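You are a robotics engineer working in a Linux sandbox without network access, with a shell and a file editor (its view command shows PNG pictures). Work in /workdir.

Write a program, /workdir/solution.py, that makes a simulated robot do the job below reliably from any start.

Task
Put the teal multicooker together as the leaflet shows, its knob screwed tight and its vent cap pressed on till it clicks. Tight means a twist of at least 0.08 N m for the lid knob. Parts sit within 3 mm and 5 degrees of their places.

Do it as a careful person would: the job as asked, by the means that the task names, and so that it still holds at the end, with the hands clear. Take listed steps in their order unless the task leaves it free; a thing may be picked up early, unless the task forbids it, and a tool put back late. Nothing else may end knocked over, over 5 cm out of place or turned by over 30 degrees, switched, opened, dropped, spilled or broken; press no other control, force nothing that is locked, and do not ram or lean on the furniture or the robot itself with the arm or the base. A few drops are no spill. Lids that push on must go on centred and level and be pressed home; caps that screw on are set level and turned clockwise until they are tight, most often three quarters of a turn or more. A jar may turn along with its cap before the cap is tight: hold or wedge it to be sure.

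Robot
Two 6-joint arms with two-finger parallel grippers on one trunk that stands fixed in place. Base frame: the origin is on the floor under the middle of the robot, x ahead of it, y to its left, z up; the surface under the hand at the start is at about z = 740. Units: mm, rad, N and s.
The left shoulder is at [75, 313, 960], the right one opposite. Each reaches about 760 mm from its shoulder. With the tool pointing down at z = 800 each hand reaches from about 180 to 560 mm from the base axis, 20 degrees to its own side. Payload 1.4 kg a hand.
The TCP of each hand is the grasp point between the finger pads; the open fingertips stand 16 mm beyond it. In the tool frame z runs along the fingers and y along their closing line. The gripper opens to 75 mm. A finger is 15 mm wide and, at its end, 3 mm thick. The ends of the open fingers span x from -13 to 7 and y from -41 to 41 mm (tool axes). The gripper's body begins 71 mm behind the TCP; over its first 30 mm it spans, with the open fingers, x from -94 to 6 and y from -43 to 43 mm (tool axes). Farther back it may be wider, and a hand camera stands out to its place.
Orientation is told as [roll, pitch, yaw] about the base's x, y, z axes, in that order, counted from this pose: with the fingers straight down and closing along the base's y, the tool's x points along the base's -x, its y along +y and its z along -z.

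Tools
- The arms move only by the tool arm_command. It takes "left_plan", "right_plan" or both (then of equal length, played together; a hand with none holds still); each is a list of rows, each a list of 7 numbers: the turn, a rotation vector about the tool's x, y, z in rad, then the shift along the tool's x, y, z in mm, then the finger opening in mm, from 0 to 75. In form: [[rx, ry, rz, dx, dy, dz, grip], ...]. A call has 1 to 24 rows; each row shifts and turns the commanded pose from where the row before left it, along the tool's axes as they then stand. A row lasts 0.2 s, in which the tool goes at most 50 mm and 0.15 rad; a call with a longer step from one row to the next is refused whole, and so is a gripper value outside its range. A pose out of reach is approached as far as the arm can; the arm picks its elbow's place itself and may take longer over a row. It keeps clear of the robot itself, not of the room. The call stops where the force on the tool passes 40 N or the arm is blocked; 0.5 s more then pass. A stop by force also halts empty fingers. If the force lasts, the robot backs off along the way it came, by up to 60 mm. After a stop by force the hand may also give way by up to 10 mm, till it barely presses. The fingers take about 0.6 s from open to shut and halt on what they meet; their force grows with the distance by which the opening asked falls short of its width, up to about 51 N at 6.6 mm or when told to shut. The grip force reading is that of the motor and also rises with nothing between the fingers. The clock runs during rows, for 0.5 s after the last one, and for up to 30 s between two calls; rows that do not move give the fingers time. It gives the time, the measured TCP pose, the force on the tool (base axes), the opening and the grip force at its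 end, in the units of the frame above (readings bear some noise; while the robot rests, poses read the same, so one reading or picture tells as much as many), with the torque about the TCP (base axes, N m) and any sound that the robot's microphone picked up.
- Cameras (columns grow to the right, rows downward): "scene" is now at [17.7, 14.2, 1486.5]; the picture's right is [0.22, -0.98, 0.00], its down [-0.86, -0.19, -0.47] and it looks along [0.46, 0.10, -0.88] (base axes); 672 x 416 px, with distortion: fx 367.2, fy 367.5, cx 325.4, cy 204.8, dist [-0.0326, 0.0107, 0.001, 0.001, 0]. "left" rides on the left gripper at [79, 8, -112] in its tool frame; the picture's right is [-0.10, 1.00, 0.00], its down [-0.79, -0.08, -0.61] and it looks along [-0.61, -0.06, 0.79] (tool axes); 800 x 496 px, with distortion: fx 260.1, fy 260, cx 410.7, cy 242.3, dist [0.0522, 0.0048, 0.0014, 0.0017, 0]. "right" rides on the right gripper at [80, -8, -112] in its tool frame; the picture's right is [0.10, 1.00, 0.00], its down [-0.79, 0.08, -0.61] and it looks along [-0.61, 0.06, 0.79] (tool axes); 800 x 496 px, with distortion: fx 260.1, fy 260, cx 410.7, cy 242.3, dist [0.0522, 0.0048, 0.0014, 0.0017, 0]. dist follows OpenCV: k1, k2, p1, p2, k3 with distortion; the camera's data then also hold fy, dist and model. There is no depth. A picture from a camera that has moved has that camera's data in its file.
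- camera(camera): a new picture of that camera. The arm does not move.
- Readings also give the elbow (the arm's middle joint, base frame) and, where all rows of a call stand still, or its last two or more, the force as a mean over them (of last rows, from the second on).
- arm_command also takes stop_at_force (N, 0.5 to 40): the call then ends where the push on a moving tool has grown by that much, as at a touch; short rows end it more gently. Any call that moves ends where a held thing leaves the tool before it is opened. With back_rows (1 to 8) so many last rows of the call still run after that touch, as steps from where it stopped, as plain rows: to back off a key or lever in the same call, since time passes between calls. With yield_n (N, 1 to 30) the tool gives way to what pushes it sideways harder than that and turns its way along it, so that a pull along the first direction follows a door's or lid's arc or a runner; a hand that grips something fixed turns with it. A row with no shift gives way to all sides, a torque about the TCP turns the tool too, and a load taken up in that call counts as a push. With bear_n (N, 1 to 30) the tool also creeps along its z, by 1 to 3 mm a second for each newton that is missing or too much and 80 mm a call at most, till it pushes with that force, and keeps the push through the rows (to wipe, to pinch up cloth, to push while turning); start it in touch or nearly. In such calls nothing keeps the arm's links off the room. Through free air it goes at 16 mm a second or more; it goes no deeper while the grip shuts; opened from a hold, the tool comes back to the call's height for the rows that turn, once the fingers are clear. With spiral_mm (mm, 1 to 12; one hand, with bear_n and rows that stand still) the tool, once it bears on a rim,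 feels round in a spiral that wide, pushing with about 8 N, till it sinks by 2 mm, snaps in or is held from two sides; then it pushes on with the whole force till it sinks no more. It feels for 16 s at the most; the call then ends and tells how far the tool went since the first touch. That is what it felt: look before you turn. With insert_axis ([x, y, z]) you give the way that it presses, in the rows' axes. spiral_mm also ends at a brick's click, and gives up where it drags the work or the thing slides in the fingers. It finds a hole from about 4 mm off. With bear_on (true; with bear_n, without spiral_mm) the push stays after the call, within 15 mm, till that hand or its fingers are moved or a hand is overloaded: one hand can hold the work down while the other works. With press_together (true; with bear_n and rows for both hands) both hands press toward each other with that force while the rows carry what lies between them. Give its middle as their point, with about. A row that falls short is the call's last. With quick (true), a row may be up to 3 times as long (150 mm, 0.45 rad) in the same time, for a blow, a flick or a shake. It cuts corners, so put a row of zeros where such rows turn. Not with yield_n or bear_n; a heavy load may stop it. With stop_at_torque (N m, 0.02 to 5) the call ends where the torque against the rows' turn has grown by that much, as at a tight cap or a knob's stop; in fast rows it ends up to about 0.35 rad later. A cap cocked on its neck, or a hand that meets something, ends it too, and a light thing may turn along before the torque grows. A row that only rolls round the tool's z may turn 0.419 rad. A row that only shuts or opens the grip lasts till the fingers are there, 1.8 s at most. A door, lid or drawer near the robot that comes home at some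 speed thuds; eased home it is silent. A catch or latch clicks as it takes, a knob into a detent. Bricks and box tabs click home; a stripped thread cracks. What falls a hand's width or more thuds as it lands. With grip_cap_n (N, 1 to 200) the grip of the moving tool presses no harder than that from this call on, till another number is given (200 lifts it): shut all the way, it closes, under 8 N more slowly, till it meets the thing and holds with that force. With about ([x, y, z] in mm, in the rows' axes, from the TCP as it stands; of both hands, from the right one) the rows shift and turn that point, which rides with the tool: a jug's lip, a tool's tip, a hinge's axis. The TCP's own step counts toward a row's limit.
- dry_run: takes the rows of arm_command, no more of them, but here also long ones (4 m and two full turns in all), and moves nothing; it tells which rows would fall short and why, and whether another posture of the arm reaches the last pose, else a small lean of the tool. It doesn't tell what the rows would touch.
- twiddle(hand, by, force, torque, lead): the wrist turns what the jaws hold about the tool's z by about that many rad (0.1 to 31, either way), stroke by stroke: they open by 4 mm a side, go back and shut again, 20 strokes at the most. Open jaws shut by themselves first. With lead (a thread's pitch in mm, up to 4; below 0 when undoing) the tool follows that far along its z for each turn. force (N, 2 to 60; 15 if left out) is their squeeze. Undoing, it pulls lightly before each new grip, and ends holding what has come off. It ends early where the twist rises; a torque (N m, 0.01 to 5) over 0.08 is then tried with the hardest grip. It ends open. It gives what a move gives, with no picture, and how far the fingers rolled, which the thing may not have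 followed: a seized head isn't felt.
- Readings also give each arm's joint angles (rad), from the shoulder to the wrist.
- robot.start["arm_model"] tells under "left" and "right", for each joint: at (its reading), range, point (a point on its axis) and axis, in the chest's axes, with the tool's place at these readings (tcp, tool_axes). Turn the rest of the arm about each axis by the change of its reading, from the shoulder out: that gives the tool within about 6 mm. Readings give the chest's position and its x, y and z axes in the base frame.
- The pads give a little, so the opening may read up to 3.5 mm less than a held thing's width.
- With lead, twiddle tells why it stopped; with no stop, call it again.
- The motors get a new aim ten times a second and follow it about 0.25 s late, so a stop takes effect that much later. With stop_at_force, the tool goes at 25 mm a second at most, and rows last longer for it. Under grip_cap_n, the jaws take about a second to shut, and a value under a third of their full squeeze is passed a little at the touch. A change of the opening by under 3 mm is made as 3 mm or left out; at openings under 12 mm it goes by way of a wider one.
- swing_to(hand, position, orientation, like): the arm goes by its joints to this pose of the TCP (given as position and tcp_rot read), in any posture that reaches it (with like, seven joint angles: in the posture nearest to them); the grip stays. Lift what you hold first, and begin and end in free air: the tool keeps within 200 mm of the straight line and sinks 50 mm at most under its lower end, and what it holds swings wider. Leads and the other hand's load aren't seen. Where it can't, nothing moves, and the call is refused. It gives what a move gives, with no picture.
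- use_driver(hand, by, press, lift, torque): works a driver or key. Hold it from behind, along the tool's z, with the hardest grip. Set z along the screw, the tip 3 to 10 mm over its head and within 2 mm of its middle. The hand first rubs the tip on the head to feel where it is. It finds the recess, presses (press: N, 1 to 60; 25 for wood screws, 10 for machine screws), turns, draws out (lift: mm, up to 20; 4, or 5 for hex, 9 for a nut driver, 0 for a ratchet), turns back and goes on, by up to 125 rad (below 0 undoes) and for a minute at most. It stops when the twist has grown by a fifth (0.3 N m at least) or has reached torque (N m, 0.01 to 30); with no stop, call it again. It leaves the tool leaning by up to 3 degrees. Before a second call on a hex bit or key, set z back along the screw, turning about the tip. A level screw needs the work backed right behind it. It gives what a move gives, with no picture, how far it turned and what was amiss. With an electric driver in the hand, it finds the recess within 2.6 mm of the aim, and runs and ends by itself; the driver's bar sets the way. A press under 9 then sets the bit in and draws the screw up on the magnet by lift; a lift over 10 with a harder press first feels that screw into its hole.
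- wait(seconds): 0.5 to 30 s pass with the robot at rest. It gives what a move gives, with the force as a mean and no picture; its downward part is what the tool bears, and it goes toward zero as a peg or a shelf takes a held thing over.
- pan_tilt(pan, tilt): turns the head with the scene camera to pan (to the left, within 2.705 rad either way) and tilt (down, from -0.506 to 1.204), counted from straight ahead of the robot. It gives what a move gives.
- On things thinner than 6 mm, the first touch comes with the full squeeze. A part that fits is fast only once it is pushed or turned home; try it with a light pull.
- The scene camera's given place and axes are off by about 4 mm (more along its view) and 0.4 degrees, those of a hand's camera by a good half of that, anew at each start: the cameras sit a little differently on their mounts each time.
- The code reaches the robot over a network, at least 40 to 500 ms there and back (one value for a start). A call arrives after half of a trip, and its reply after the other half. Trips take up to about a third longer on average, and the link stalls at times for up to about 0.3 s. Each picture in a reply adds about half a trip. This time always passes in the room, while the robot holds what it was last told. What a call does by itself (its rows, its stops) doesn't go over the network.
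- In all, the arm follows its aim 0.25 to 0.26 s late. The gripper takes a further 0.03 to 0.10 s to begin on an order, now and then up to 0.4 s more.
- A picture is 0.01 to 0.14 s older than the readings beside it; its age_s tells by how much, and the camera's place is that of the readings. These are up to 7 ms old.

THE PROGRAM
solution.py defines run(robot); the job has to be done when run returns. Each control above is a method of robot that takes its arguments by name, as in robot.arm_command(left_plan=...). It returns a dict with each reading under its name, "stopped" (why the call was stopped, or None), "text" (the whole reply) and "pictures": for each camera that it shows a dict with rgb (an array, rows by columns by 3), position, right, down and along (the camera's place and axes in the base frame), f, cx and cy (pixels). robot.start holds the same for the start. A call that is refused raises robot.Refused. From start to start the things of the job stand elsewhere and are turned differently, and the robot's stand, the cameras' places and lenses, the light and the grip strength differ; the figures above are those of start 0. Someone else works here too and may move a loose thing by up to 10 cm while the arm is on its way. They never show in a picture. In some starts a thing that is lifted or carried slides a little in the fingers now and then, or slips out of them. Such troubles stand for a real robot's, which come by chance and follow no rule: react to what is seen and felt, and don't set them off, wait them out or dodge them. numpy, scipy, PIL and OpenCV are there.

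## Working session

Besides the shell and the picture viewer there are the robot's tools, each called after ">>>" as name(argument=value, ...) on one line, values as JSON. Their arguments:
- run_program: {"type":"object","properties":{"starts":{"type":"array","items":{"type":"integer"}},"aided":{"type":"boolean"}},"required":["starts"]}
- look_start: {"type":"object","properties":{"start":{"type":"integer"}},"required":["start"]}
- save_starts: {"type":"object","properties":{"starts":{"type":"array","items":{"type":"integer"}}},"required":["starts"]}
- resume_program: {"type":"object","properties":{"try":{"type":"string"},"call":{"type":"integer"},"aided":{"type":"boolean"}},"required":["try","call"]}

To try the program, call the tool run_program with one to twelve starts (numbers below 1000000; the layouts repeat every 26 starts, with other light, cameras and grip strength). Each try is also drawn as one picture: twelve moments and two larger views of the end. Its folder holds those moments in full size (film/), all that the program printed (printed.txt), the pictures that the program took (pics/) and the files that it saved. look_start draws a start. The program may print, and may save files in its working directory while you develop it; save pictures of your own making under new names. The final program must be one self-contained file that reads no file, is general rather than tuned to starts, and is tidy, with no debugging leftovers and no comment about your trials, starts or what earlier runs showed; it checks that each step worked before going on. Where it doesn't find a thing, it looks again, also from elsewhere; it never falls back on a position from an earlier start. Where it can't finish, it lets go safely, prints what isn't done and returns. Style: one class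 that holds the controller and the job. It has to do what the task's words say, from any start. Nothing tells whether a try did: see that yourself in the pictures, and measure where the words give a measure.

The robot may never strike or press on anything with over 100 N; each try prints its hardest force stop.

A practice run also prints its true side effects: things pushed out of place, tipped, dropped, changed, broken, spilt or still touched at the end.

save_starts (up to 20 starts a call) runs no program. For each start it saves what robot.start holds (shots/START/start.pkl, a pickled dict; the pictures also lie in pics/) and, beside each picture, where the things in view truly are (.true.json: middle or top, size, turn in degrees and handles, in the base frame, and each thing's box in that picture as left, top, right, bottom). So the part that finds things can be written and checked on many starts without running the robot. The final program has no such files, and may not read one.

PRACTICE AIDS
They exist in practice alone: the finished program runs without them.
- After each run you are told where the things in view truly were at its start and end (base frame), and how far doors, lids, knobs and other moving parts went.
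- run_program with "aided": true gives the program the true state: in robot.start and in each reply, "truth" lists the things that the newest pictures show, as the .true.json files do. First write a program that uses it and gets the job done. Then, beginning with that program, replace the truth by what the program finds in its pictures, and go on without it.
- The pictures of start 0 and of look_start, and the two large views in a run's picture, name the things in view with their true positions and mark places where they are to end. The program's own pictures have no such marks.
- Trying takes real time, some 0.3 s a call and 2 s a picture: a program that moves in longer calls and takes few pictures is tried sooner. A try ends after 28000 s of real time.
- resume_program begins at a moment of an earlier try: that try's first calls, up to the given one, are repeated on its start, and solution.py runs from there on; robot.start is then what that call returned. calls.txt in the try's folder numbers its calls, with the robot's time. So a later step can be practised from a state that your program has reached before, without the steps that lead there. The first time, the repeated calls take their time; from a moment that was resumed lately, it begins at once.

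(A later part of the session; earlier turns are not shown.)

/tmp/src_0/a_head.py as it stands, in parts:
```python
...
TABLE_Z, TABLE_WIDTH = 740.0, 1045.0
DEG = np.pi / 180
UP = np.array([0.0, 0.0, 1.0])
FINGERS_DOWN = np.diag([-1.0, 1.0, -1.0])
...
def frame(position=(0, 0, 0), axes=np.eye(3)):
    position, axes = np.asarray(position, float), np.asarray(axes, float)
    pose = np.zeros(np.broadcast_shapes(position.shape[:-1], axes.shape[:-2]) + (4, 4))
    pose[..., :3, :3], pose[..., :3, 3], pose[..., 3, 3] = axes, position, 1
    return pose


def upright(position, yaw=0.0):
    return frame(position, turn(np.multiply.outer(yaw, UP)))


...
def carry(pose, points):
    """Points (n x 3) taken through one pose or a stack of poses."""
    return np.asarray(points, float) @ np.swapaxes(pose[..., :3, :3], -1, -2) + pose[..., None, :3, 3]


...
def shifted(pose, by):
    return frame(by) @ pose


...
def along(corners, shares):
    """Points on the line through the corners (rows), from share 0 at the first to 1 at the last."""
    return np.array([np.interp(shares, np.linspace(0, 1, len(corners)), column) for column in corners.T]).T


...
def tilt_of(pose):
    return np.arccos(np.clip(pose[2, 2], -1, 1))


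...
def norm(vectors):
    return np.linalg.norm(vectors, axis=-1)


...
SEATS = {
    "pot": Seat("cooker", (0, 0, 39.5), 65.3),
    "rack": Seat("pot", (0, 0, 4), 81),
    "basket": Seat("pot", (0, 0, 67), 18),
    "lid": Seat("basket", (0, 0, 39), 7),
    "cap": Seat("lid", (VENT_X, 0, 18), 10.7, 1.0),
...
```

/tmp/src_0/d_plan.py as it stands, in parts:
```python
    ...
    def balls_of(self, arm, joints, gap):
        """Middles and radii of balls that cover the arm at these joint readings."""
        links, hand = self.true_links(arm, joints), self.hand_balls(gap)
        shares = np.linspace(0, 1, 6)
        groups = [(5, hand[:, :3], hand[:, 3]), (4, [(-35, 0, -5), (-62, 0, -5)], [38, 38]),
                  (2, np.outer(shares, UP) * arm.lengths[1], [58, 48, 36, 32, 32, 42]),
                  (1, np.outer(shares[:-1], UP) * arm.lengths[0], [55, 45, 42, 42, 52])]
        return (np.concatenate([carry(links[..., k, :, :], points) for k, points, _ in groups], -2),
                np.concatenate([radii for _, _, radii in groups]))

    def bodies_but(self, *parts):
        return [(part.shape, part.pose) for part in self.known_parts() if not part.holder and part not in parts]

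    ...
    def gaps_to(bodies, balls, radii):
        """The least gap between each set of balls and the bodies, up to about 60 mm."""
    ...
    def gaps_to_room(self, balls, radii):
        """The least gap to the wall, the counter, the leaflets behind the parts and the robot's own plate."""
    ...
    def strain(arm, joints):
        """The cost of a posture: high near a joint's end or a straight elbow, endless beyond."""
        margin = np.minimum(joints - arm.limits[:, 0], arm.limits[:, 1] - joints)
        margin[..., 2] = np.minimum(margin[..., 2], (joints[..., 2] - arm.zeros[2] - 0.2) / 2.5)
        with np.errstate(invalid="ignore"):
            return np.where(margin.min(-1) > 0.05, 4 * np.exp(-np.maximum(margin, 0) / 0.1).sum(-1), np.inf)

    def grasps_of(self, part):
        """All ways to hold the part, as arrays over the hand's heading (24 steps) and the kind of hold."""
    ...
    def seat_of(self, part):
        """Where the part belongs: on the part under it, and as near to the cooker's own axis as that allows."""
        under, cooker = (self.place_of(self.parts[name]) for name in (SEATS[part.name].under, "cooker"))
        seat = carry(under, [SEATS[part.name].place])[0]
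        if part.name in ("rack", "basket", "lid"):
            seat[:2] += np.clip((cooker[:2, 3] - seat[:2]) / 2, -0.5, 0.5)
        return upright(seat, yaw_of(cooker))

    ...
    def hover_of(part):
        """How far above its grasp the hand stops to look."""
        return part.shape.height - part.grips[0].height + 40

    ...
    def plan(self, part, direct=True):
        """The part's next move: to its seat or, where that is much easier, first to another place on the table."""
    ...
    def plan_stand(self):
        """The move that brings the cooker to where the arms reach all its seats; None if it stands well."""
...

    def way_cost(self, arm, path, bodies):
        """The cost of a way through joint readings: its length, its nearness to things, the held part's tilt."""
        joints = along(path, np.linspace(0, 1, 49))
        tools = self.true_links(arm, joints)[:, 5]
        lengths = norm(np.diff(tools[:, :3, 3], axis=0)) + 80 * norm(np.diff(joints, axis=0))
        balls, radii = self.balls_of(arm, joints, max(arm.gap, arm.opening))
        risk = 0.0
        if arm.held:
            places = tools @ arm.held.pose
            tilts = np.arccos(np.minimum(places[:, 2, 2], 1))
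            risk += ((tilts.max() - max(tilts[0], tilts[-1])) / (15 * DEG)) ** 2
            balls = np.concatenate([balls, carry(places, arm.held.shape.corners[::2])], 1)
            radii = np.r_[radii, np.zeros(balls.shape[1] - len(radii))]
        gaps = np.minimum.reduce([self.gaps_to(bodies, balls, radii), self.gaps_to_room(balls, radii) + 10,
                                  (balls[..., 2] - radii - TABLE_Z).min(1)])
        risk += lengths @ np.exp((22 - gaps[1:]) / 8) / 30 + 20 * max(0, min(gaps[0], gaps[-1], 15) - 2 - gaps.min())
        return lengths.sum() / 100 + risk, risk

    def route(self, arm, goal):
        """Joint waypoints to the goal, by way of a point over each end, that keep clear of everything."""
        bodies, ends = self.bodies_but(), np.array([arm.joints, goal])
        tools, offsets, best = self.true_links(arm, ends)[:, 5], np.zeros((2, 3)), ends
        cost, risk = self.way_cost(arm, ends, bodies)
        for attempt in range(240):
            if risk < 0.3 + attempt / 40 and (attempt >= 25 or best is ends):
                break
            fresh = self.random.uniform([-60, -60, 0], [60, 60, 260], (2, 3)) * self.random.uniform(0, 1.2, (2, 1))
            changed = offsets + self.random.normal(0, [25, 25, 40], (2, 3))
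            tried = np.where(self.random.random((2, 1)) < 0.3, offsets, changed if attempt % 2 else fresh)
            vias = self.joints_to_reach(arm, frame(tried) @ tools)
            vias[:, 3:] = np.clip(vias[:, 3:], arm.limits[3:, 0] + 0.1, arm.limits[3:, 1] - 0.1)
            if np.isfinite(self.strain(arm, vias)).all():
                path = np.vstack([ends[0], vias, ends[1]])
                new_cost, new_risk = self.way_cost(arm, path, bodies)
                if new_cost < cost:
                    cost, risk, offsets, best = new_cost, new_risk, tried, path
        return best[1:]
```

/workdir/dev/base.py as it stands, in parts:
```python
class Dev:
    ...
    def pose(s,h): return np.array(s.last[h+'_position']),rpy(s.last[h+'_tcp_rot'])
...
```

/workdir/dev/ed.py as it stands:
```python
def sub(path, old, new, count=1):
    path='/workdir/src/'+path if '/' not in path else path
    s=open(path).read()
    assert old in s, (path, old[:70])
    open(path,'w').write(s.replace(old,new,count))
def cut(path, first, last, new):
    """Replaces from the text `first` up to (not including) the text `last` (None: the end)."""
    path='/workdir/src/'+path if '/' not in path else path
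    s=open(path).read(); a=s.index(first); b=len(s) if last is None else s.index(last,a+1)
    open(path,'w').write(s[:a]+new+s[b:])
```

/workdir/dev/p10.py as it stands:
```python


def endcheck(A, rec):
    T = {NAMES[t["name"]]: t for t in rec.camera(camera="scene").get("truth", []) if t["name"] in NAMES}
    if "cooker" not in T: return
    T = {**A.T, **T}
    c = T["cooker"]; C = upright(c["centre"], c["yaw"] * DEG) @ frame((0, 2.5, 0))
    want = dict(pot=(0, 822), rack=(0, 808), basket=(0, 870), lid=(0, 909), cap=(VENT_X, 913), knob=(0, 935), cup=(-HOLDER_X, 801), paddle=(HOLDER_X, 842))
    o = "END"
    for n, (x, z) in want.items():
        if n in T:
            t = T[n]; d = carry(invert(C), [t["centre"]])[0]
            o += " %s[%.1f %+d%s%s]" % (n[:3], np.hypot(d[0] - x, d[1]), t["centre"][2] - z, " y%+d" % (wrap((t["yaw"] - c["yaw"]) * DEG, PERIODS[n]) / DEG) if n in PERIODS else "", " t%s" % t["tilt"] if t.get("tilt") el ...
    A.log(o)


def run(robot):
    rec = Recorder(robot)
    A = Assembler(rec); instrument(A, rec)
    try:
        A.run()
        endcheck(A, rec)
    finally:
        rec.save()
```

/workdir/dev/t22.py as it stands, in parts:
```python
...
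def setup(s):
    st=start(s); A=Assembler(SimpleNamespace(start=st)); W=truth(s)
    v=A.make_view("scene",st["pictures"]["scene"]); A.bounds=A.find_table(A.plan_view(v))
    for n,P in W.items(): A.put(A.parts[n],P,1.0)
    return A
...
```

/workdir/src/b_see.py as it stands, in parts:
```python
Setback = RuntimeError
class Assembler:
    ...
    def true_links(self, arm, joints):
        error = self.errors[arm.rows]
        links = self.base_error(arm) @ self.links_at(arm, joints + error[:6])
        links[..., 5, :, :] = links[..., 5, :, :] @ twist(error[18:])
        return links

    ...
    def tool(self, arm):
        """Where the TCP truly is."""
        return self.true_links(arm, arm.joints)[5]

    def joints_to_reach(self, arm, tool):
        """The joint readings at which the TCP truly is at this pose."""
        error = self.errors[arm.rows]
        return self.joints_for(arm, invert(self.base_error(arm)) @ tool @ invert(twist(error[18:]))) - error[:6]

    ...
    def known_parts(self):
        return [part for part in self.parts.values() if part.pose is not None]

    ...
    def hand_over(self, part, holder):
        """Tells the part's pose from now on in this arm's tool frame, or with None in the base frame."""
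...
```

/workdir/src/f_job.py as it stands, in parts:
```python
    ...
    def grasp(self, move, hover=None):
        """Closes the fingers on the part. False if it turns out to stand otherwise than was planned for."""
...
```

```bash
cd /workdir; head -50 runs/026_start16/trace.txt | cut -c1-230; echo; head -40 runs/026_start13/trace.txt | cut -c1-230
```

```text
  4 look scene  
  4 TABLE {'front': np.float64(207.5), 'right': np.float64(-480.0), 'left': np.float64(560.0)}
  4 FOUND scene rack [ 538.  -181.6  740. ] up yaw -0 share 0.98 [547.0, -178.0, 765.0]
  4 FOUND scene lid [ 370.9 -169.7  740. ] up yaw -2 share 0.86 [379.0, -166.0, 763.0]
  4 FOUND scene basket [489.1 320.3 740. ] up yaw -0 share 0.82 [497.0, 325.0, 763.0]
  4 FOUND scene cooker [401.8  84.1 740. ] up yaw 1 share 0.89 [410.0, 86.0, 792.0]
  4 FOUND scene pot [296.2 282.8 740. ] up yaw 0 share 0.74 [303.0, 286.0, 782.0]
  4 FOUND scene knob [ 398.6 -289.9  740. ] up yaw -0 share 1.00 [407.0, -288.0, 755.0]
  4 FOUND scene cap [502.8 -79.6 740. ] up yaw 0 share 0.94 [511.0, -77.0, 749.0]
  4 FOUND scene cup [514.  459.8 740. ] up yaw 79 share 0.99 [519.0, 461.0, 766.0]
  4 FOUND scene paddle [582.9 475.2 740. ] up yaw 135 share 0.63 [589.0, 477.0, 807.0]
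  5 look scene coo0.89 pot0.85 lid0.83 bas0.82 pad0.64 rac0.98 cup0.99 kno1.00 cap0.99 
  5 TAKE pot left cost 19.5 heading 15 kind 1 tilt 8 spot None yaw 345 t 38
  6   travel left [-22.1  -5.7 230.1  75.9 158.8   4. ] bias [-1.2  4.1 -0.5 -1.4  0.3 -1. ]
  7 look left pot0.72 coo0.80 bas0.75  | pot [299.8 287.8 740. ]  ERR [-3.2  1.8  0.5] ttilt 0
  8   slide l miss [0.7 0.2 0.9] bias [-2  6  0 -2  2 -2] push 0.0  
  9 look left pot0.71 coo0.79 bas0.78  | pot [299.9 287.8 740. ]  ERR [-3.1  1.8  0.5] ttilt 0
 10   slide l miss [-0.5  0.5  0.4] bias [-1  5  2 -5  2  0] push 0.0  
 11 look left pot0.64 coo0.82 bas0.69  | pot [299.9 287.8 740. ]  ERR [-3.1  1.8  0.5] ttilt 0
 12   fingers 0 3.3
 13 look left pot0.67 coo0.80 bas0.75  | pot [300.8 287.5 740.8]  inhand [  8.2 -65.3  85.4] [ 0.7  0.1 -0.1] ERR [-3.3  1.   0.3] ttilt 1
 14   slide l miss [-2.2 -0.8 -4.1] bias [ 1  0 -4  3  0  0] push 1.5  
 15   slide l miss [-0.4 -0.7 -2. ] bias [ 1 -6 -5  6 -2  1] push 1.5  
 16 look left pot0.73 coo0.84 bas0.81  | pot [300.8 287.8 761. ]  inhand [  7.9 -65.2  85.2] [ 0.7 -0.  -0.1] ERR [-2.1  1.2  0.5] ttilt 1
 16 INSERT pot
 17 RECOVER Setback: the left arm was stopped on its way.
 20 look scene coo0.07 lid0.85 bas0.82 pad0.63 rac0.98 cup0.99 kno1.00 cap0.33 
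 20 FORGET cooker
 20 FORGET cap
 20 FOUND scene cooker [421.1   8.2 740. ] up yaw 7 share 0.89 [425.0, 5.0, 792.0]
 20 ONSEAT scene cap None False
 20 INSERT pot
 21   travel left [ 55.   60.6 112.7 128.3 153.4  67.4] bias [ 0.4  2.2 -1.5  3.7 -1.7  0.5]
 22 look left coo0.72 pot0.60 lid0.79 bas0.83 pad0.59 cup0.91  | pot [419.7  10.2 866.4] off [-1.   1.5 86.9] tilt 0.1 yaw 0.0 inhand [  8.  -65.8  85.1] [0.9 0.1 0. ] ERR [-3.4  0.3 -0.1] ttilt 0 | cooker [420.7   8.7 740. ]  ERR
 23   slide l miss [0.7 0.6 3.1] bias [ 2  5  1  1 -3  3] push 1.5 off [ 0.7  0.6 76.4] tilt 0.2 yaw 0.0 
 24   slide l miss [-0.8 -0.3  0.3] bias [ 1  7 -2  3 -3  3] push 1.5 off [-0.8 -0.3 73.6] tilt 0.1 yaw 0.0 
 25 look left coo0.62 pot0.76 lid0.74 bas0.79 pad0.62 cup0.91  | pot [414.4  11.7 854.9] off [-6.2  2.9 75.4] tilt 2.5 yaw 0.0 inhand [ 12.9 -62.2  82.4] [ 1.3  2.6 -0. ] ERR [-6.8  4.2  2.4] ttilt 0 | cooker [420.6   8.7 740. ]  
 26   slide l miss [-1.8  0.  -2.7] bias [ 2 -2  7 -5 -5  6] push 1.5 off [-1.8  0.  69.7] tilt 0.8 yaw 0.0 
 27   slide l miss [-0.6 -0.8 -2.2] bias [ 2 -5  7 -4 -8  5] push 1.5 off [-0.6 -0.8 67.2] tilt 0.3 yaw 0.0 
 28   slide l miss [-0.6  0.  -1.8] bias [ 0 -7  6 -3 -6  5] push 1.5 off [-0.6  0.  66.5] tilt 0.3 yaw 0.0 
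 29   slide l miss [-0.1  0.5 -1.3] bias [-1 -8  5 -3 -3  3] push 1.5 off [-0.1  0.5 66.5] tilt 0.3 yaw 0.0 
 30   slide l miss [-1.1  0.5  1.1] bias [-1 -8  5 -3 -3  3] push 1.5 off [-1.1  0.5 59.4] tilt 0.1 yaw 0.0 
 31   slide l miss [-2.8  4.  -1.8] bias [-1 -8  5 -3 -3  3] push 0.0 off [-2.8  4.  42.7] tilt 0.5 yaw 0.0 
 32   slide l miss [-2.   3.8  0.5] bias [-1 -8  5 -3 -3  3] push 0.0 off [-2.   3.8 29.9] tilt 0.5 yaw 0.0 
 33   slide l miss [-1.9  3.4 -0.3] bias [-1 -8  5 -3 -3  3] push 0.0 off [-1.9  3.4 14.1] tilt 0.5 yaw 0.0 
 34   slide l miss [-2.4  2.9  4.4] bias [-1 -8  5 -3 -3  3] push 0.0 off [-2.4  2.9  3.8] tilt 0.5 yaw 0.0 
 35   slide l miss [-2.2  2.8  8.1] bias [-1 -8  5 -3 -3  3] push 0.0 off [-2.2  2.8  3.1] tilt 0.3 yaw 0.0 
 36   slide l miss [-2.2  3.4  6.7] bias [-1 -8  5 -3 -3  3] push -2.5 off [-2.2  3.4  1.7] tilt 0.4 yaw 0.0 
 37   slide l miss [ 0.3 -0.2  1.5] bias [-1 -8  5 -3 -3  3] push -0.0 off [-1.9  3.2  3.2] tilt 0.2 yaw 0.0 
 38 look left coo0.64 pot0.78 bas0.81 rac0.88 pad0.70 cup0.93  | pot [419.4  11.  783.5] off [-1.5  2.2  4. ] tilt 0.6 yaw 0.0 inhand [ 12.3 -62.9  81.3] [ 1.8  2.3 -0.1] ERR [-5.9  4.3  1.9] ttilt 2 | cooker [420.9   8.8 740. ]  

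  4 look scene  
  4 TABLE {'front': np.float64(220.0), 'right': np.float64(-425.0), 'left': np.float64(630.0)}
  4 FOUND scene pot [329.  370.8 740. ] up yaw 0 share 0.98 [319.0, 357.0, 782.0]
  4 FOUND scene rack [ 554.  -125.3  740. ] up yaw 0 share 0.98 [547.0, -131.0, 765.0]
  4 FOUND scene lid [ 381.  -182.1  740. ] up yaw -0 share 0.86 [375.0, -187.0, 763.0]
  4 FOUND scene basket [565.4 393.1 740. ] up yaw 0 share 0.87 [554.0, 383.0, 763.0]
  4 FOUND scene cooker [454.  143.1 740. ] up yaw 22 share 0.83 [446.0, 135.0, 792.0]
  4 FOUND scene cap [ 505.8 -285.6  740. ] up yaw -0 share 0.99 [503.0, -291.0, 749.0]
  4 FOUND scene paddle [441.7 464.4 740. ] up yaw 95 share 0.96 [432.0, 450.0, 807.0]
  4 FOUND scene knob [415.5 -36.6 740. ] up yaw -0 share 1.00 [411.0, -43.0, 755.0]
  4 FOUND scene cup [278.9 511.7 740. ] up yaw 62 share 0.99 [272.0, 496.0, 766.0]
  5 look scene coo0.85 pot0.97 lid0.92 pad0.94 bas0.87 rac0.97 cup0.99 kno1.00 cap0.90 
  5 TAKE pot left cost 19.6 heading 30 kind 1 tilt 8 spot None yaw 330 t 43
  6   travel left [-49.7   8.5 215.6  76.1 159.3   2.6] bias [-1.   4.6  3.9 -7.3  4.1  0.5]
  7 look left pot0.89 bas0.66 cup0.80  | pot [320.1 364.4 740. ]  ERR [1.1 7.4 0.5] ttilt 0
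  8   slide l miss [1.  0.  1.1] bias [  1   5   7 -10   0  -2] push 0.0  
  9 look left pot0.65 pad0.91 bas0.73 cup0.85  | pot [320.1 364.1 740. ]  ERR [1.1 7.1 0.5] ttilt 0
 10   slide l miss [-0.5 -0.9  0.5] bias [  0   8   4 -10   0  -3] push 0.0  
 11 look left pot0.67 cup0.86  | pot [320.1 364.1 740. ]  ERR [1.1 7.1 0.5] ttilt 0
 12   fingers 0 3.0
 13 look left pot0.68 cup0.88  | pot [322.2 363.  741.1]  inhand [  8.4 -64.9  84.9] [ 1.   0.2 -0.2] ERR [-0.1  5.7 -0.4] ttilt 1
 14   slide l miss [-1.7 -2.8 -4.8] bias [-4  1 -1 -2  0 -4] push 1.5  
 15   slide l miss [-1.2 -1.  -2.3] bias [-5 -2 -4  1  0 -4] push 1.5  
 16 look left pot0.69 bas0.79 cup0.82  | pot [321.8 362.  760.8]  inhand [  8.1 -65.   84.7] [ 1.1  0.1 -0.3] ERR [0.7 6.9 0.3] ttilt 1
 16 INSERT pot
 17 RECOVER Setback: the left arm was stopped on its way.
 20 look scene coo0.03 lid0.92 pad0.95 bas0.83 rac0.98 cup0.99 kno0.92 cap0.90 
 20 FORGET cooker
 20 FOUND scene cooker [461.4  51.1 740. ] up yaw -163 share 0.76 [462.0, 47.0, 792.0]
 20 INSERT pot
 21   travel left [ 48.8  63.3 109.1 135.8 143.3  99.4] bias [-0.6  2.1 -1.1  1.1  0.8  1.4]
 22 look left coo0.70 pot0.72 rac0.87 bas0.71 pad0.85  | pot [465.3  51.6 865.9] off [ 5.1 -1.2 86.4] tilt 0.8 yaw 0.0 inhand [  7.6 -65.8  84.7] [ 1.5 -0.1 -0.3] ERR [-0.3  3.6  0.4] ttilt 1 | cooker [460.2  52.8 740. ]  ERR [-1.
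 23   slide l miss [-0.6  1.3 -1.8] bias [-1 -1  1 -2  3  2] push 1.5 off [-0.6  1.3 71.5] tilt 0.5 yaw 0.0 
 24 look left coo0.56 pot0.55 rac0.87 bas0.71 pad0.83  | pot [459.7  54.7 850.7] off [-0.5  1.5 71.2] tilt 0.5 yaw 0.0 inhand [  7.6 -65.8  84.7] [ 1.5 -0.1 -0.4] ERR [-0.1  4.4  0.2] ttilt 1 | cooker [460.1  53.2 740. ]  ERR [-1.
 25   slide l miss [-1.2  0.8 -2. ] bias [-1 -3  0 -3  3  2] push 1.5 off [-1.2  0.8 66.3] tilt 0.4 yaw 0.0 
 26   slide l miss [-0.3  0.2 -1.3] bias [-1 -2 -4  1  4  3] push 1.5 off [-0.3  0.2 66.5] tilt 0.1 yaw 0.0 
 27   slide l miss [-0.1 -0.6  1.3] bias [-1 -2 -4  1  4  3] push 1.5 off [-0.1 -0.6 59.6] tilt 0.2 yaw 0.0 
 28   slide l miss [-0.   1.   0.3] bias [-1 -2 -4  1  4  3] push 0.0 off [-0.   1.  44.9] tilt 0.2 yaw 0.0 
 29   slide l miss [-0.3  0.9  0.2] bias [-1 -2 -4  1  4  3] push 0.0 off [-0.3  0.9 29.9] tilt 0.2 yaw 0.0 
 30   slide l miss [-0.2  0.6  1. ] bias [-1 -2 -4  1  4  3] push 0.0 off [-0.2  0.6 15.6] tilt 0.3 yaw 0.0 
```

View /workdir/runs/026_start16/film.png

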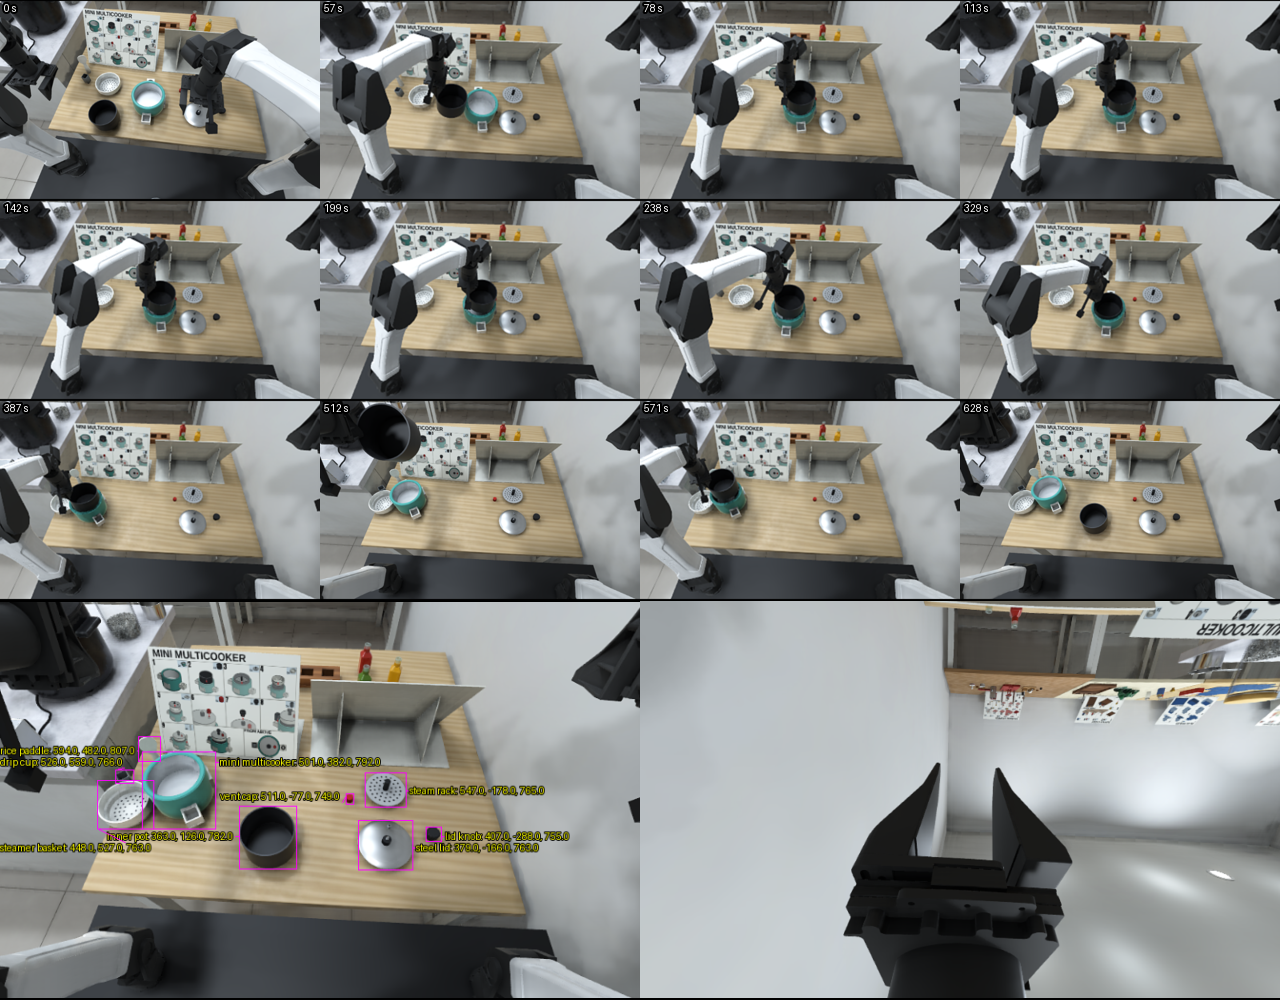

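```bash
cd /workdir; grep -n -A9 "def gaps_to_room" /tmp/src_before_edits/d_plan.py; cat dev/load.py; cat dev/t22.py
```

```text
43:    def gaps_to_room(self, balls, radii):
44-        """The least gap to the wall, the counter, the leaflets behind the parts and the robot's own plate."""
45-        x, y, z = np.moveaxis(balls, -1, 0)
46-        table = self.bounds
47-        back = max([table.front + 412] + [pose[0, 3] + 35 for _, pose in self.bodies_but()])
48-        gaps = [y - table.right + 10, np.maximum(table.left + 25 - y, z - 935), np.maximum(table.left + 80 - y, z - 1200),
49-                np.maximum(back + 0.15 * (z - TABLE_Z) - x, z - 1020), np.maximum(x - 160, z - 895)]
50-        return (np.min(gaps, 0) - radii).min(-1)
51-
52-    @staticmethod
import sys,glob,json,pickle,os,time
os.environ['OMP_NUM_THREADS']='1';os.environ['OPENBLAS_NUM_THREADS']='1'
exec(''.join(open(f).read() for f in sorted(glob.glob('/workdir/src/[a-y]_*.py'))))
np.set_printoptions(precision=1,suppress=True,linewidth=200)
NAMES={'mini multicooker':'cooker','inner pot':'pot','steam rack':'rack','steamer basket':'basket','steel lid':'lid','drip cup':'cup','rice paddle':'paddle','vent cap':'cap','lid knob':'knob'}
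def truth(s):
    W={}
    for c in ['scene','left','right']:
        for t in json.load(open(f'/workdir/shots/{s%26}/pics/000_{c}.true.json'))['things']:
            if t['name'] in NAMES:
                n=NAMES[t['name']]; W[n]=upright((*t['centre'][:2],740),t['yaw']*DEG)@frame((0,2.5*(n=='cooker'),0))
    return W
def start(s): return pickle.load(open(f'/workdir/shots/{s}/start.pkl','rb'))
def loadpic(path):
    c=json.load(open(path+'.json')); c['rgb']=cv2.imread(path+'.png')[:,:,::-1].copy(); return c
def overlay(A,view,s=2,raw=None):
    im=cv2.resize(np.clip(view.rgb[:,:,::-1],0,255).astype(np.uint8),None,fx=s,fy=s,interpolation=cv2.INTER_CUBIC)
    for p in A.known_parts():
        e=A.edges_of(view,p,A.place_of(p))
        if len(e.points):
            for u,t in zip(A.pixels(view,carry(invert(A.eye_of(view))@A.place_of(p),e.points)),e.trust):
                cv2.circle(im,tuple(((u+.5)*s-.5).round().astype(int)),1,(255,0,255) if t>.9 else (0,255,0),-1)
    return im
def loadlog(folder):
    log=pickle.load(open(folder+'/log.pkl','rb'))
    files={c:iter(sorted(glob.glob(f'{folder}/pics/*_{c}.png'),key=lambda f:int(os.path.basename(f).split('_')[0]))) for c in ('scene','left','right')}
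    for i,(name,kw,r) in enumerate(log):
        for c,p in r['pictures'].items():
            f=next(files[c],None)
            if f: p['rgb']=cv2.imread(f)[:,:,::-1].copy(); p['file']=f
    return log
def sheet(ims,cols,path='/workdir/v.png'):
    ims=list(ims)
    while len(ims)%cols: ims.append(np.zeros_like(ims[0]))
    cv2.imwrite(path,np.vstack([np.hstack(ims[i:i+cols]) for i in range(0,len(ims),cols)]))
def at(folder,i,log=None):
    """The Assembler just before look number i, and that picture."""
    log=log or loadlog(folder)
    A=Assembler(SimpleNamespace(start=log[0][2])); vars(A).update(pickle.load(open('%s/s%03d.pkl'%(folder,i),'rb')))
    for q in A.parts.values(): q.grips=LID_BY_KNOB if q.name=='lid' and A.parts['knob'].merged else GRIPS[q.name]
    for q in A.parts.values(): q.shape=SHAPES[q.name] if q.name!='lid' or not A.parts['cap'].merged else LID_WITH['knob' if A.parts['knob'].merged else 'cap']
    for q in A.parts.values(): vars(q).update({k:v for k,v in vars(A.make_part(q.name,q.rows)).items() if k not in vars(q)}); q.failures=A.make_part(q.name,q.rows).failures; A.set_stance(q,q.lying)
    cam=log[i][1]['camera']; v=A.make_view(cam,log[i][2]['pictures'][cam]); v.shares={}; return A,v
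def scatter(x,y,xl,yl,title,size=(300,220),col=None):
    W,H=size; im=np.full((H,W,3),255,np.uint8)
    P=lambda a,b:(int((a-xl[0])/(xl[1]-xl[0])*W),int(H-(b-yl[0])/(yl[1]-yl[0])*H))
    for g in range(int(yl[0])//5*5,int(yl[1])+1,5): cv2.line(im,P(xl[0],g),P(xl[1],g),(220,220,220) if g else (120,120,120))
    cv2.line(im,P(0,yl[0]),P(0,yl[1]),(120,120,120))
    for k,(a,b) in enumerate(zip(x,y)): cv2.circle(im,P(a,b),2,(200,60,0) if col is None else col[k],-1)
    cv2.putText(im,title,(3,14),0,0.45,(0,0,0)); cv2.rectangle(im,(0,0),(W-1,H-1),(0,0,0)); return im
def status(A,v,p,pose=None,s=2,crop=True):
    """Overlay: green found, red missed, yellow weak; a tick shows the offset x4."""
    pose=A.place_of(p) if pose is None else pose
    e=A.edges_of(v,p,pose); px,n,_=A.projected(v,e,invert(A.eye_of(v))@pose); off,sure=A.nearest_edges(v,e,px,n,3.5)
    im=cv2.resize(np.clip(v.rgb[:,:,::-1]*0.85,0,255).astype(np.uint8),None,fx=s,fy=s,interpolation=cv2.INTER_CUBIC)
    U=lambda u:tuple(((u+.5)*s-.5).round().astype(int))
    for u,m,o,su in zip(px,n,off,sure):
        c=(0,255,255) if su<0.5 else (0,255,0) if abs(o)<1.1 else (0,0,255)
        cv2.circle(im,U(u),2,c,-1)
        if su>=0.5: cv2.line(im,U(u),U(u+3*o*m),c,1)
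    if crop:
        c=((px.min(0)+px.max(0))/2*s).astype(int); W,H=800,620; x=int(np.clip(c[0]-W/2,0,im.shape[1]-W)); y=int(np.clip(c[1]-H/2,0,im.shape[0]-H)); im=im[y:y+H,x:x+W]
    return im
exec(open('/workdir/dev/load.py').read())
def setup(s):
    st=start(s); A=Assembler(SimpleNamespace(start=st)); W=truth(s)
    v=A.make_view("scene",st["pictures"]["scene"]); A.bounds=A.find_table(A.plan_view(v))
    for n,P in W.items(): A.put(A.parts[n],P,1.0)
    return A
if __name__=='__main__':
  for s in map(int,sys.argv[1:]):
    A=setup(s); t=time.time(); c=A.parts['cooker']; m=A.plan_stand(); P=c.pose if m.spot is None else m.spot@upright((0,0,0),m.yaw)
    o='%2d front %d cooker %s %4.0f -> %s %4.0f cost %.1f'%(s,A.bounds.front,c.pose[:2,3].round(),yaw_of(c.pose)/DEG,'stay       ' if m.spot is None else P[:2,3].round(),yaw_of(P)/DEG,m.cost)
    c.pose=P
    for n in SEATS:
        p=A.parts[n]
        if p.pose is None: o+=' %s?'%n[:3]; p.pose=A.seat_of(p); p.seated=True; continue
        try:
            m=A.plan(p); o+=' %s%s%s %.0f t%.0f%s'%(m.part.name[:3],'*' if m.spot is not None else '','k1' if n=='paddle' and m.grasp[1]>=2*len(A.TILTS) else '',m.cost,A.TILTS[m.grasp[1]%len(A.TILTS)]/DEG,m.arm.hand[0])
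        except Setback as e: o+=' %s NONE'%n
        p.pose=A.seat_of(p); p.seated=True
        if n=='cap':
            m=A.plan_press(p.pose,A.bodies_but(p)); o+=' (%.0fN)'%A.hardest_push(m.arm,A.joints_to_reach(m.arm,p.pose@A.grasps_of(p).tools[m.grasp]))
    print(o.replace('.]',']').replace('. ',' '),flush=True)
```

```bash
cd /workdir; python3 - <<'E'
exec(open('/workdir/dev/ed.py').read())
cut('d_plan.py','        shares = np.linspace(0, 1, 6)\n        groups','        return (np.concatenate([carry(links','''        groups = [(5, hand[:, :3], hand[:, 3]), (4, [(-35, 0, -5), (-62, 0, -5)], [38, 38]),
                  (2, np.outer(np.linspace(0, arm.lengths[1], 6), UP), [58, 48, 36, 32, 32, 42])]
''')
sub('d_plan.py','balls that cover the arm at these joint readings','balls that cover the hand, wrist and forearm at these joint readings')
cut('d_plan.py','    def way_cost','    def route','''    def way_cost(self, arm, path, bodies):
        """The cost of a way through joint readings (length, nearness to things, the held part's tilt), the share of
        that which is risk, and by how much it cuts into the least room that it should keep."""
        joints = along(path, np.linspace(0, 1, 49))
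        tools = self.true_links(arm, joints)[:, 5]
        lengths = norm(np.diff(tools[:, :3, 3], axis=0)) + 80 * norm(np.diff(joints, axis=0))
        balls, radii = self.balls_of(arm, joints, max(arm.gap, arm.opening))
        risk = 0.0
        if arm.held:
            places = tools @ arm.held.pose
            tilts = np.arccos(np.minimum(places[:, 2, 2], 1))
            risk += ((tilts.max() - max(tilts[0], tilts[-1])) / (15 * DEG)) ** 2
            balls = np.concatenate([balls, carry(places, arm.held.shape.corners[::2])], 1)
            radii = np.r_[radii, np.zeros(balls.shape[1] - len(radii))]
        gaps = np.array([self.gaps_to(bodies, balls, radii), self.gaps_to_room(balls, radii) + 10,
                         (balls[..., 2] - radii - TABLE_Z).min(1)])
        cut = max(0, (np.minimum(gaps[:, [0, -1]].min(1), 15) - 2 - gaps.min(1)).max())
        risk += lengths @ np.exp((22 - gaps[:, 1:]) / 8).sum(0) / 30 + 20 * cut
        return SimpleNamespace(cost=lengths.sum() / 100 + risk, risk=risk, cut=cut, path=path)

''')
cut('d_plan.py','    def route',None,'''    def route(self, arm, goal):
        """Joint waypoints to the goal, by way of a point over each end, that keep clear of everything."""
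        bodies, ends = self.bodies_but(), np.array([arm.joints, goal])
        tools, offsets = self.true_links(arm, ends)[:, 5], np.zeros((2, 3))
        best = self.way_cost(arm, ends, bodies)
        for attempt in range(600):
            if best.risk < 0.3 + attempt / 40 and (attempt >= 25 or best.path is ends) or attempt > 200 and not best.cut:
                break
            fresh = self.random.uniform([-60, -60, 0], [60, 60, 260], (2, 3)) * self.random.uniform(0, 1.2, (2, 1))
            changed = offsets + self.random.normal(0, [25, 25, 40], (2, 3))
            tried = np.where(self.random.random((2, 1)) < 0.3, offsets, changed if attempt % 2 else fresh)
            vias = self.joints_to_reach(arm, frame(tried) @ tools)
            vias[:, 3:] = np.clip(vias[:, 3:], arm.limits[3:, 0] + 0.1, arm.limits[3:, 1] - 0.1)
            if np.isfinite(self.strain(arm, vias)).all():
                way = self.way_cost(arm, np.vstack([ends[0], vias, ends[1]]), bodies)
                if way.cost < best.cost:
                    best, offsets = way, tried
        if best.cut > 6:
            raise Setback(f"there is no clear way for the {arm.hand} arm")
        return best.path[1:]
''')
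E
cat > dev/t25.py <<'E'
"""offline: all travels of a job; least gaps"""
exec(open('/workdir/dev/t22.py').read().split("if __name__")[0])
def go(A,arm,q,tag):
    t=time.time()
    try: p=A.route(arm,q)
    except Setback as e: arm.joints=q; return ' %s NOWAY'%tag
    t=time.time()-t
    path=np.vstack([arm.joints,p]); w=A.way_cost(arm,path,A.bodies_but()); j=along(path,np.linspace(0,1,200))
    balls,radii=A.balls_of(arm,j,max(arm.gap,arm.opening))
    if arm.held:
        balls=np.concatenate([balls,carry(A.true_links(arm,j)[:,5]@arm.held.pose,arm.held.shape.corners)],1); radii=np.r_[radii,np.zeros(balls.shape[1]-len(radii))]
    g=A.gaps_to(A.bodies_but(),balls,radii); r=A.gaps_to_room(balls,radii); arm.joints=q; T.append(t); L.append(w.cost-w.risk); G.append(g[40:-40].min())
    bad=g.min()<min(g[0],g[-1],14)-2 or r.min()<min(r[0],r[-1],5)-2 or w.risk>40
    return ' %s[g %.0f/%.0f r %.0f/%.0f risk %.0f]'%(tag,g.min(),min(g[0],g[-1]),r.min(),min(r[0],r[-1]),w.risk) if bad else ''
T=[];L=[];G=[]
for s in map(int,sys.argv[1:]):
    A=setup(s); c=A.parts['cooker']; o=''
    for a in A.arms.values(): a.joints=A.PARKED.copy()
    def move(m,dest,up,up2):
        global o
        p,arm=m.part,m.arm; G_=A.grasps_of(p); tool=G_.tools[m.grasp]; arm.gap=arm.opening=G_.grips[m.grasp[1]].opening
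        o+=go(A,arm,A.joints_to_reach(arm,shifted(p.pose@tool,A.hover_of(p)*UP)),p.name[:3]+'-to')
        arm.joints=A.joints_to_reach(arm,p.pose@tool); A.hand_over(p,arm); arm.gap=G_.grips[m.grasp[1]].width; arm.opening=0
        arm.joints=A.joints_to_reach(arm,shifted(A.tool(arm),22*UP))
        D=dest@upright((0,0,0),m.yaw)
        o+=go(A,arm,A.joints_to_reach(arm,shifted(D,up*UP)@tool),p.name[:3]+'-carry')
        arm.joints=A.joints_to_reach(arm,D@tool); A.hand_over(p,None); arm.gap=arm.opening=arm.gap+13
        q=A.joints_to_reach(arm,shifted(D@tool,(A.hover_of(p)-10)*UP)); arm.joints=q if np.isfinite(q).all() else arm.joints
        o+=go(A,arm,A.PARKED,p.name[:3]+'-park')
    m=A.plan_stand(); costs=''
    if m.spot is not None: move(m,m.spot,20,0)
    for n in SEATS:
        p=A.parts[n]
        if p.pose is None: p.pose=A.seat_of(p); p.seated=True; continue
        for k in range(4):
            try: m=A.plan(p)
            except Setback as e: o+=' %s NONE'%n; p.pose=A.seat_of(p); break
            costs+=' %s%s%.0f'%(m.part.name[:3],'*' if m.spot is not None else ' ',m.cost)
            if m.spot is not None: move(m,m.spot,20,0)
            else: move(m,A.seat_of(p),SEATS[n].entry+20,0); break
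        p.seated=True
    print(s,costs,'|',o,flush=True)
print('time mean %.2f max %.2f; length mean %.1f max %.1f; mid gap p5 %.0f min %.0f'%(np.mean(T),max(T),np.mean(L),max(L),np.percentile(G,5),min(G)))
E
(python3 dev/t25.py 13 16 0 2 3 4 > /tmp/a.txt 2>&1 &  python3 dev/t25.py 5 6 7 8 9 10 > /tmp/b.txt 2>&1; wait); cat /tmp/a.txt /tmp/b.txt
```

```text
13  pot 2 rac 3 bas 1 lid*9 lid 1 cap 5 kno 1 cup 10 pad 2 | 
16  pot 2 rac 1 bas 1 lid 1 cap 1 kno 1 cup 5 pad 25 | 
0  pot 2 rac 3 bas 1 lid 2 cap 5 kno 1 cup 4 pad 1 | 
2  pot 2 rac 3 bas 1 lid 2 cap 3 kno 2 cup*10 cup 3 pad 2 | 
3  pot 2 rac 2 bas 2 lid 3 cap 3 kno 1 cup*10 cup 2 pad 1 | 
4  pot 2 rac 1 bas 1 lid 4 cap 2 kno 2 cup 3 pad 2 | 
time mean 0.11 max 0.84; length mean 6.1 max 12.7; mid gap p5 23 min 16
5  pot 2 rac 1 bas 1 lid 1 cap 2 kno 1 cup*11 cup 3 pad 2 | 
6  pot 2 rac 1 bas 1 lid 1 cap 2 kno 2 cup 2 pad 18 | 
7  pot 2 rac 1 bas 1 lid 2 cap 1 kno 1 cup 6 pad 4 | 
8  pot 2 rac 3 bas 1 lid 2 cap 2 kno 3 cup 11 pad 2 | 
9  pot 2 rac 2 bas 1 lid 10 cap 4 kno 3 cup 4 pad 1 | 
10  pot 2 rac 3 bas 1 lid 1 cap 3 kno 3 cup 6 pad 6 |  pad-carry NOWAY
time mean 0.12 max 1.07; length mean 6.2 max 11.0; mid gap p5 23 min 20
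```

```bash
cd /workdir; sed -e "s/except Setback as e: arm.joints=q; return ' %s NOWAY'%tag/except Setback as e: dbg(A,arm,q); arm.joints=q; return ' %s NOWAY'%tag/" dev/t25.py > /tmp/t25b.py; python3 - <<'E'
s=open('/tmp/t25b.py').read()
s=s.replace('def go(','''def dbg(A,arm,q):
    print('from',arm.joints*57.3,'to',q*57.3,'limits',arm.limits.T*57.3); tools=A.true_links(arm,np.array([arm.joints,q]))[:,5]; print(tools[:,:3,3],[tilt_of(t@frame(axes=FINGERS_DOWN))/DEG for t in tools])
    for up in (0,40,80,120,160,200): 
        v=A.joints_to_reach(arm,shifted(tools,up*UP)); print(up,v*57.3,A.strain(arm,v))
    print({p.name:p.pose[:3,3] for p in A.known_parts()},vars(A.bounds))
def go(''')
open('/tmp/t25b.py','w').write(s)
E
python3 /tmp/t25b.py 10 | cut -c1-400; (python3 dev/t25.py 1 11 12 14 15 17 18 > /tmp/a.txt 2>&1 &  python3 dev/t25.py 19 20 21 22 23 24 25 > /tmp/b.txt 2>&1; wait); cat /tmp/a.txt /tmp/b.txt
```

```text
from [-28.   40.5  73.2  72.9  68.4 106.4] to [38.5 54.7 35.6 70.5 76.9 36. ] limits [[-148.  -88.    2.  -88.    2. -118.]
 [ 173.  118.  175.   88.  178.  118.]]
[[422.1 522.7 873.8]
 [482.9 -14.  931.8]] [np.float64(23.99999999999997), np.float64(24.00000000000002)]
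0 [[-28.   40.5  73.2  72.9  68.4 106.4]
 [ 38.5  54.7  35.6  70.5  76.9  36. ]] [0.9 2.1]
40 [[-28.   39.5  65.8  81.3  68.4 106.4]
 [ 38.5   nan   nan   nan  76.9  36. ]] [ 2. inf]
80 [[-28.   40.1  55.6  90.9  68.4 106.4]
 [ 38.5   nan   nan   nan  76.9  36. ]] [inf inf]
120 [[-28.   44.   39.6 103.   68.4 106.4]
 [ 38.5   nan   nan   nan  76.9  36. ]] [inf inf]
160 [[-28.    nan   nan   nan  68.4 106.4]
 [ 38.5   nan   nan   nan  76.9  36. ]] [inf inf]
200 [[-28.    nan   nan   nan  68.4 106.4]
 [ 38.5   nan   nan   nan  76.9  36. ]] [inf inf]
{'cooker': array([487.5,  90. , 740. ]), 'pot': array([487.5,  90. , 779.5]), 'rack': array([487.5,  90. , 783.5]), 'basket': array([487.5,  90. , 846.5]), 'lid': array([487.5,  90. , 885.5]), 'cap': array([487.5,  46.9, 903.5]), 'knob': array([487.5,  90. , 919.5]), 'cup': array([487.5, 194. , 774.7]), 'paddle': array([ 41.3,  -0. , 104. ])} {'front': np.float64(262.5), 'right': np.float64(-432.5
10  pot 2 rac 3 bas 1 lid 1 cap 3 kno 3 cup 6 pad 6 |  pad-carry NOWAY
time mean 0.11 max 0.78; length mean 6.1 max 11.0; mid gap p5 22 min 20
1  pot 2 rac 5 bas 2 lid 2 cap 7 kno 3 cup 5 |  paddle NONE
11  pot 2 rac 1 bas 1 lid 1 cap 2 kno 1 cup 6 pad 2 | 
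12  pot 2 rac 1 bas 1 lid 1 cap 2 kno 2 cup 2 pad 6 | 
14  pot 2 rac 2 bas 1 lid 3 cap 3 kno 1 pad*10 cup 3 pad 1 | 
15  pot 2 rac 2 bas 1 lid 4 cap 3 kno 2 cup 3 pad 2 | 
17  pot 2 rac 1 bas 1 lid 0 cap 1 kno 1 cup 7 pad 1 | 
18  pot 2 rac 1 bas 1 lid 2 cap 4 kno 0 cup 8 pad 3 | 
time mean 0.13 max 1.85; length mean 6.1 max 12.9; mid gap p5 23 min 13
19  pot 2 rac 2 bas 1 lid 1 cap 3 kno 2 cup 3 pad 2 | 
20  pot 2 rac 1 bas 1 lid 1 cap 3 kno 2 cup 8 pad 1 | 
21  pot 2 rac 2 bas 1 lid 1 cap 2 kno 1 cup 4 pad 1 | 
22  pot 2 rac 1 bas 1 lid 1 cap 2 kno 3 cup 5 pad 2 | 
23  pot 2 rac 1 bas 1 lid 5 cap 2 kno 1 cup 3 pad 1 | 
24  pot 2 rac 1 bas 1 lid 1 cap 4 kno 1 cup 3 pad 1 | 
25  rac 2 lid 1 cap 7 kno 3 |  pot NONE basket NONE cap-to[g 33/33 r -50/-50 risk 4895] cap-park[g 20/23 r -50/-50 risk 5393] cup NONE paddle NONE
time mean 0.14 max 1.02; length mean 6.1 max 10.4; mid gap p5 23 min 21
```

```bash
cd /workdir; python3 - <<'E'
exec(open('/workdir/dev/ed.py').read())
sub('d_plan.py','''            fresh = self.random.uniform([-60, -60, 0], [60, 60, 260], (2, 3)) * self.random.uniform(0, 1.2, (2, 1))
''','''            wide = min(60 + attempt, 200)
            fresh = self.random.uniform([-wide, -wide, 0], [60, wide, 260], (2, 3)) * self.random.uniform(0, 1.2, (2, 1))
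''')
E
(python3 dev/t25.py 10 6 16 13 > /tmp/a.txt 2>&1 &  python3 dev/t25.py 10 9 8 14 > /tmp/b.txt 2>&1; wait); cat /tmp/a.txt /tmp/b.txt; ./mk.sh dev/rec.py dev/dbg.py dev/p10.py
```

```text
10  pot 2 rac 3 bas 1 lid 1 cap 3 kno 3 cup 6 pad 6 | 
6  pot 2 rac 1 bas 1 lid 1 cap 2 kno 2 cup 2 pad 18 | 
16  pot 2 rac 1 bas 1 lid 1 cap 1 kno 1 cup 5 pad 25 | 
13  pot 2 rac 3 bas 1 lid*9 lid 1 cap 5 kno 1 cup 10 pad 2 | 
time mean 0.13 max 1.07; length mean 6.1 max 12.8; mid gap p5 24 min 18
10  pot 2 rac 3 bas 1 lid 1 cap 3 kno 3 cup 6 pad 6 | 
9  pot 2 rac 2 bas 1 lid 10 cap 4 kno 3 cup 4 pad 1 | 
8  pot 2 rac 3 bas 1 lid 2 cap 2 kno 3 cup 11 pad 2 | 
14  pot 2 rac 2 bas 1 lid 3 cap 3 kno 1 pad*10 cup 3 pad 1 | 
time mean 0.13 max 0.89; length mean 6.2 max 12.4; mid gap p5 23 min 20
2043 solution.py
```

>>> run_program(starts=[13,16], aided=true)

```text
start 13: the program ran to its end; ended at 946 s after 696 calls; force stops 0; side effects: none; picture: runs/027_start13/film.png
truly, at the start (base frame, mm): mini multicooker middle [446.0, 135.0, 792.0], turned 22.0 degrees; inner pot middle [319.0, 357.0, 782.0], turned 98.0 degrees; steam rack middle [547.0, -131.0, 765.0], turned -97.0 degrees; steamer basket middle [554.0, 383.0, 763.0], turned -86.0 degrees; steel lid middle [375.0, -187.0, 763.0], turned -155.0 degrees; drip cup middle [272.0, 496.0, 766.0], turned 152.0 degrees; rice paddle middle [432.0, 450.0, 807.0], turned -84.0 degrees; vent cap middle [503.0, -291.0, 749.0], turned 79.0 degrees; lid knob middle [411.0, -43.0, 755.0], turned -107.0 degrees; rice cooker plug middle [524.0, 770.0, 963.0], turned 90.0 degrees
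truly, at the end (base frame, mm): mini multicooker middle [447.0, 135.0, 792.0], turned 22.0 degrees; inner pot middle [445.0, 137.0, 822.0], turned 16.0 degrees; steamer basket middle [445.0, 136.0, 870.0], turned -72.0 degrees; steel lid middle [446.0, 136.0, 909.0], turned 22.0 degrees; drip cup middle [349.0, 99.0, 801.0], turned 23.0 degrees; rice paddle middle [542.0, 175.0, 842.0], turned -160.0 degrees; vent cap middle [486.0, 152.0, 913.0], turned 128.0 degrees; lid knob middle [446.0, 136.0, 935.0], turned -85.0 degrees
Setback: the basket isn't where it was.
Setback: the cup didn't go in.
The multicooker is together.

start 16: the program ran to its end; ended at 762 s after 520 calls; force stops 0; side effects: none; picture: runs/027_start16/film.png
truly, at the start (base frame, mm): mini multicooker middle [410.0, 86.0, 792.0], turned 2.0 degrees; inner pot middle [303.0, 286.0, 782.0], turned 104.0 degrees; steam rack middle [547.0, -178.0, 765.0], turned -80.0 degrees; steamer basket middle [497.0, 325.0, 763.0], turned -24.0 degrees; steel lid middle [379.0, -166.0, 763.0], turned -13.0 degrees; drip cup middle [519.0, 461.0, 766.0], turned -102.0 degrees; rice paddle middle [589.0, 477.0, 807.0], turned -148.0 degrees; vent cap middle [511.0, -77.0, 749.0], turned -77.0 degrees; lid knob middle [407.0, -288.0, 755.0], turned -119.0 degrees; rice cooker plug middle [524.0, 720.0, 963.0], turned 90.0 degrees
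truly, at the end (base frame, mm): mini multicooker middle [374.0, 81.0, 792.0], turned -90.0 degrees; inner pot middle [377.0, 82.0, 822.0], turned 134.0 degrees; steamer basket middle [376.0, 82.0, 870.0], turned -78.0 degrees; steel lid middle [375.0, 82.0, 909.0], turned -90.0 degrees; drip cup middle [377.0, 186.0, 801.0], turned 179.0 degrees; rice paddle middle [377.0, -23.0, 842.0], turned -92.0 degrees; vent cap middle [375.0, 39.0, 913.0], turned -49.0 degrees; lid knob middle [375.0, 82.0, 935.0], turned -74.0 degrees
The multicooker is together.
```

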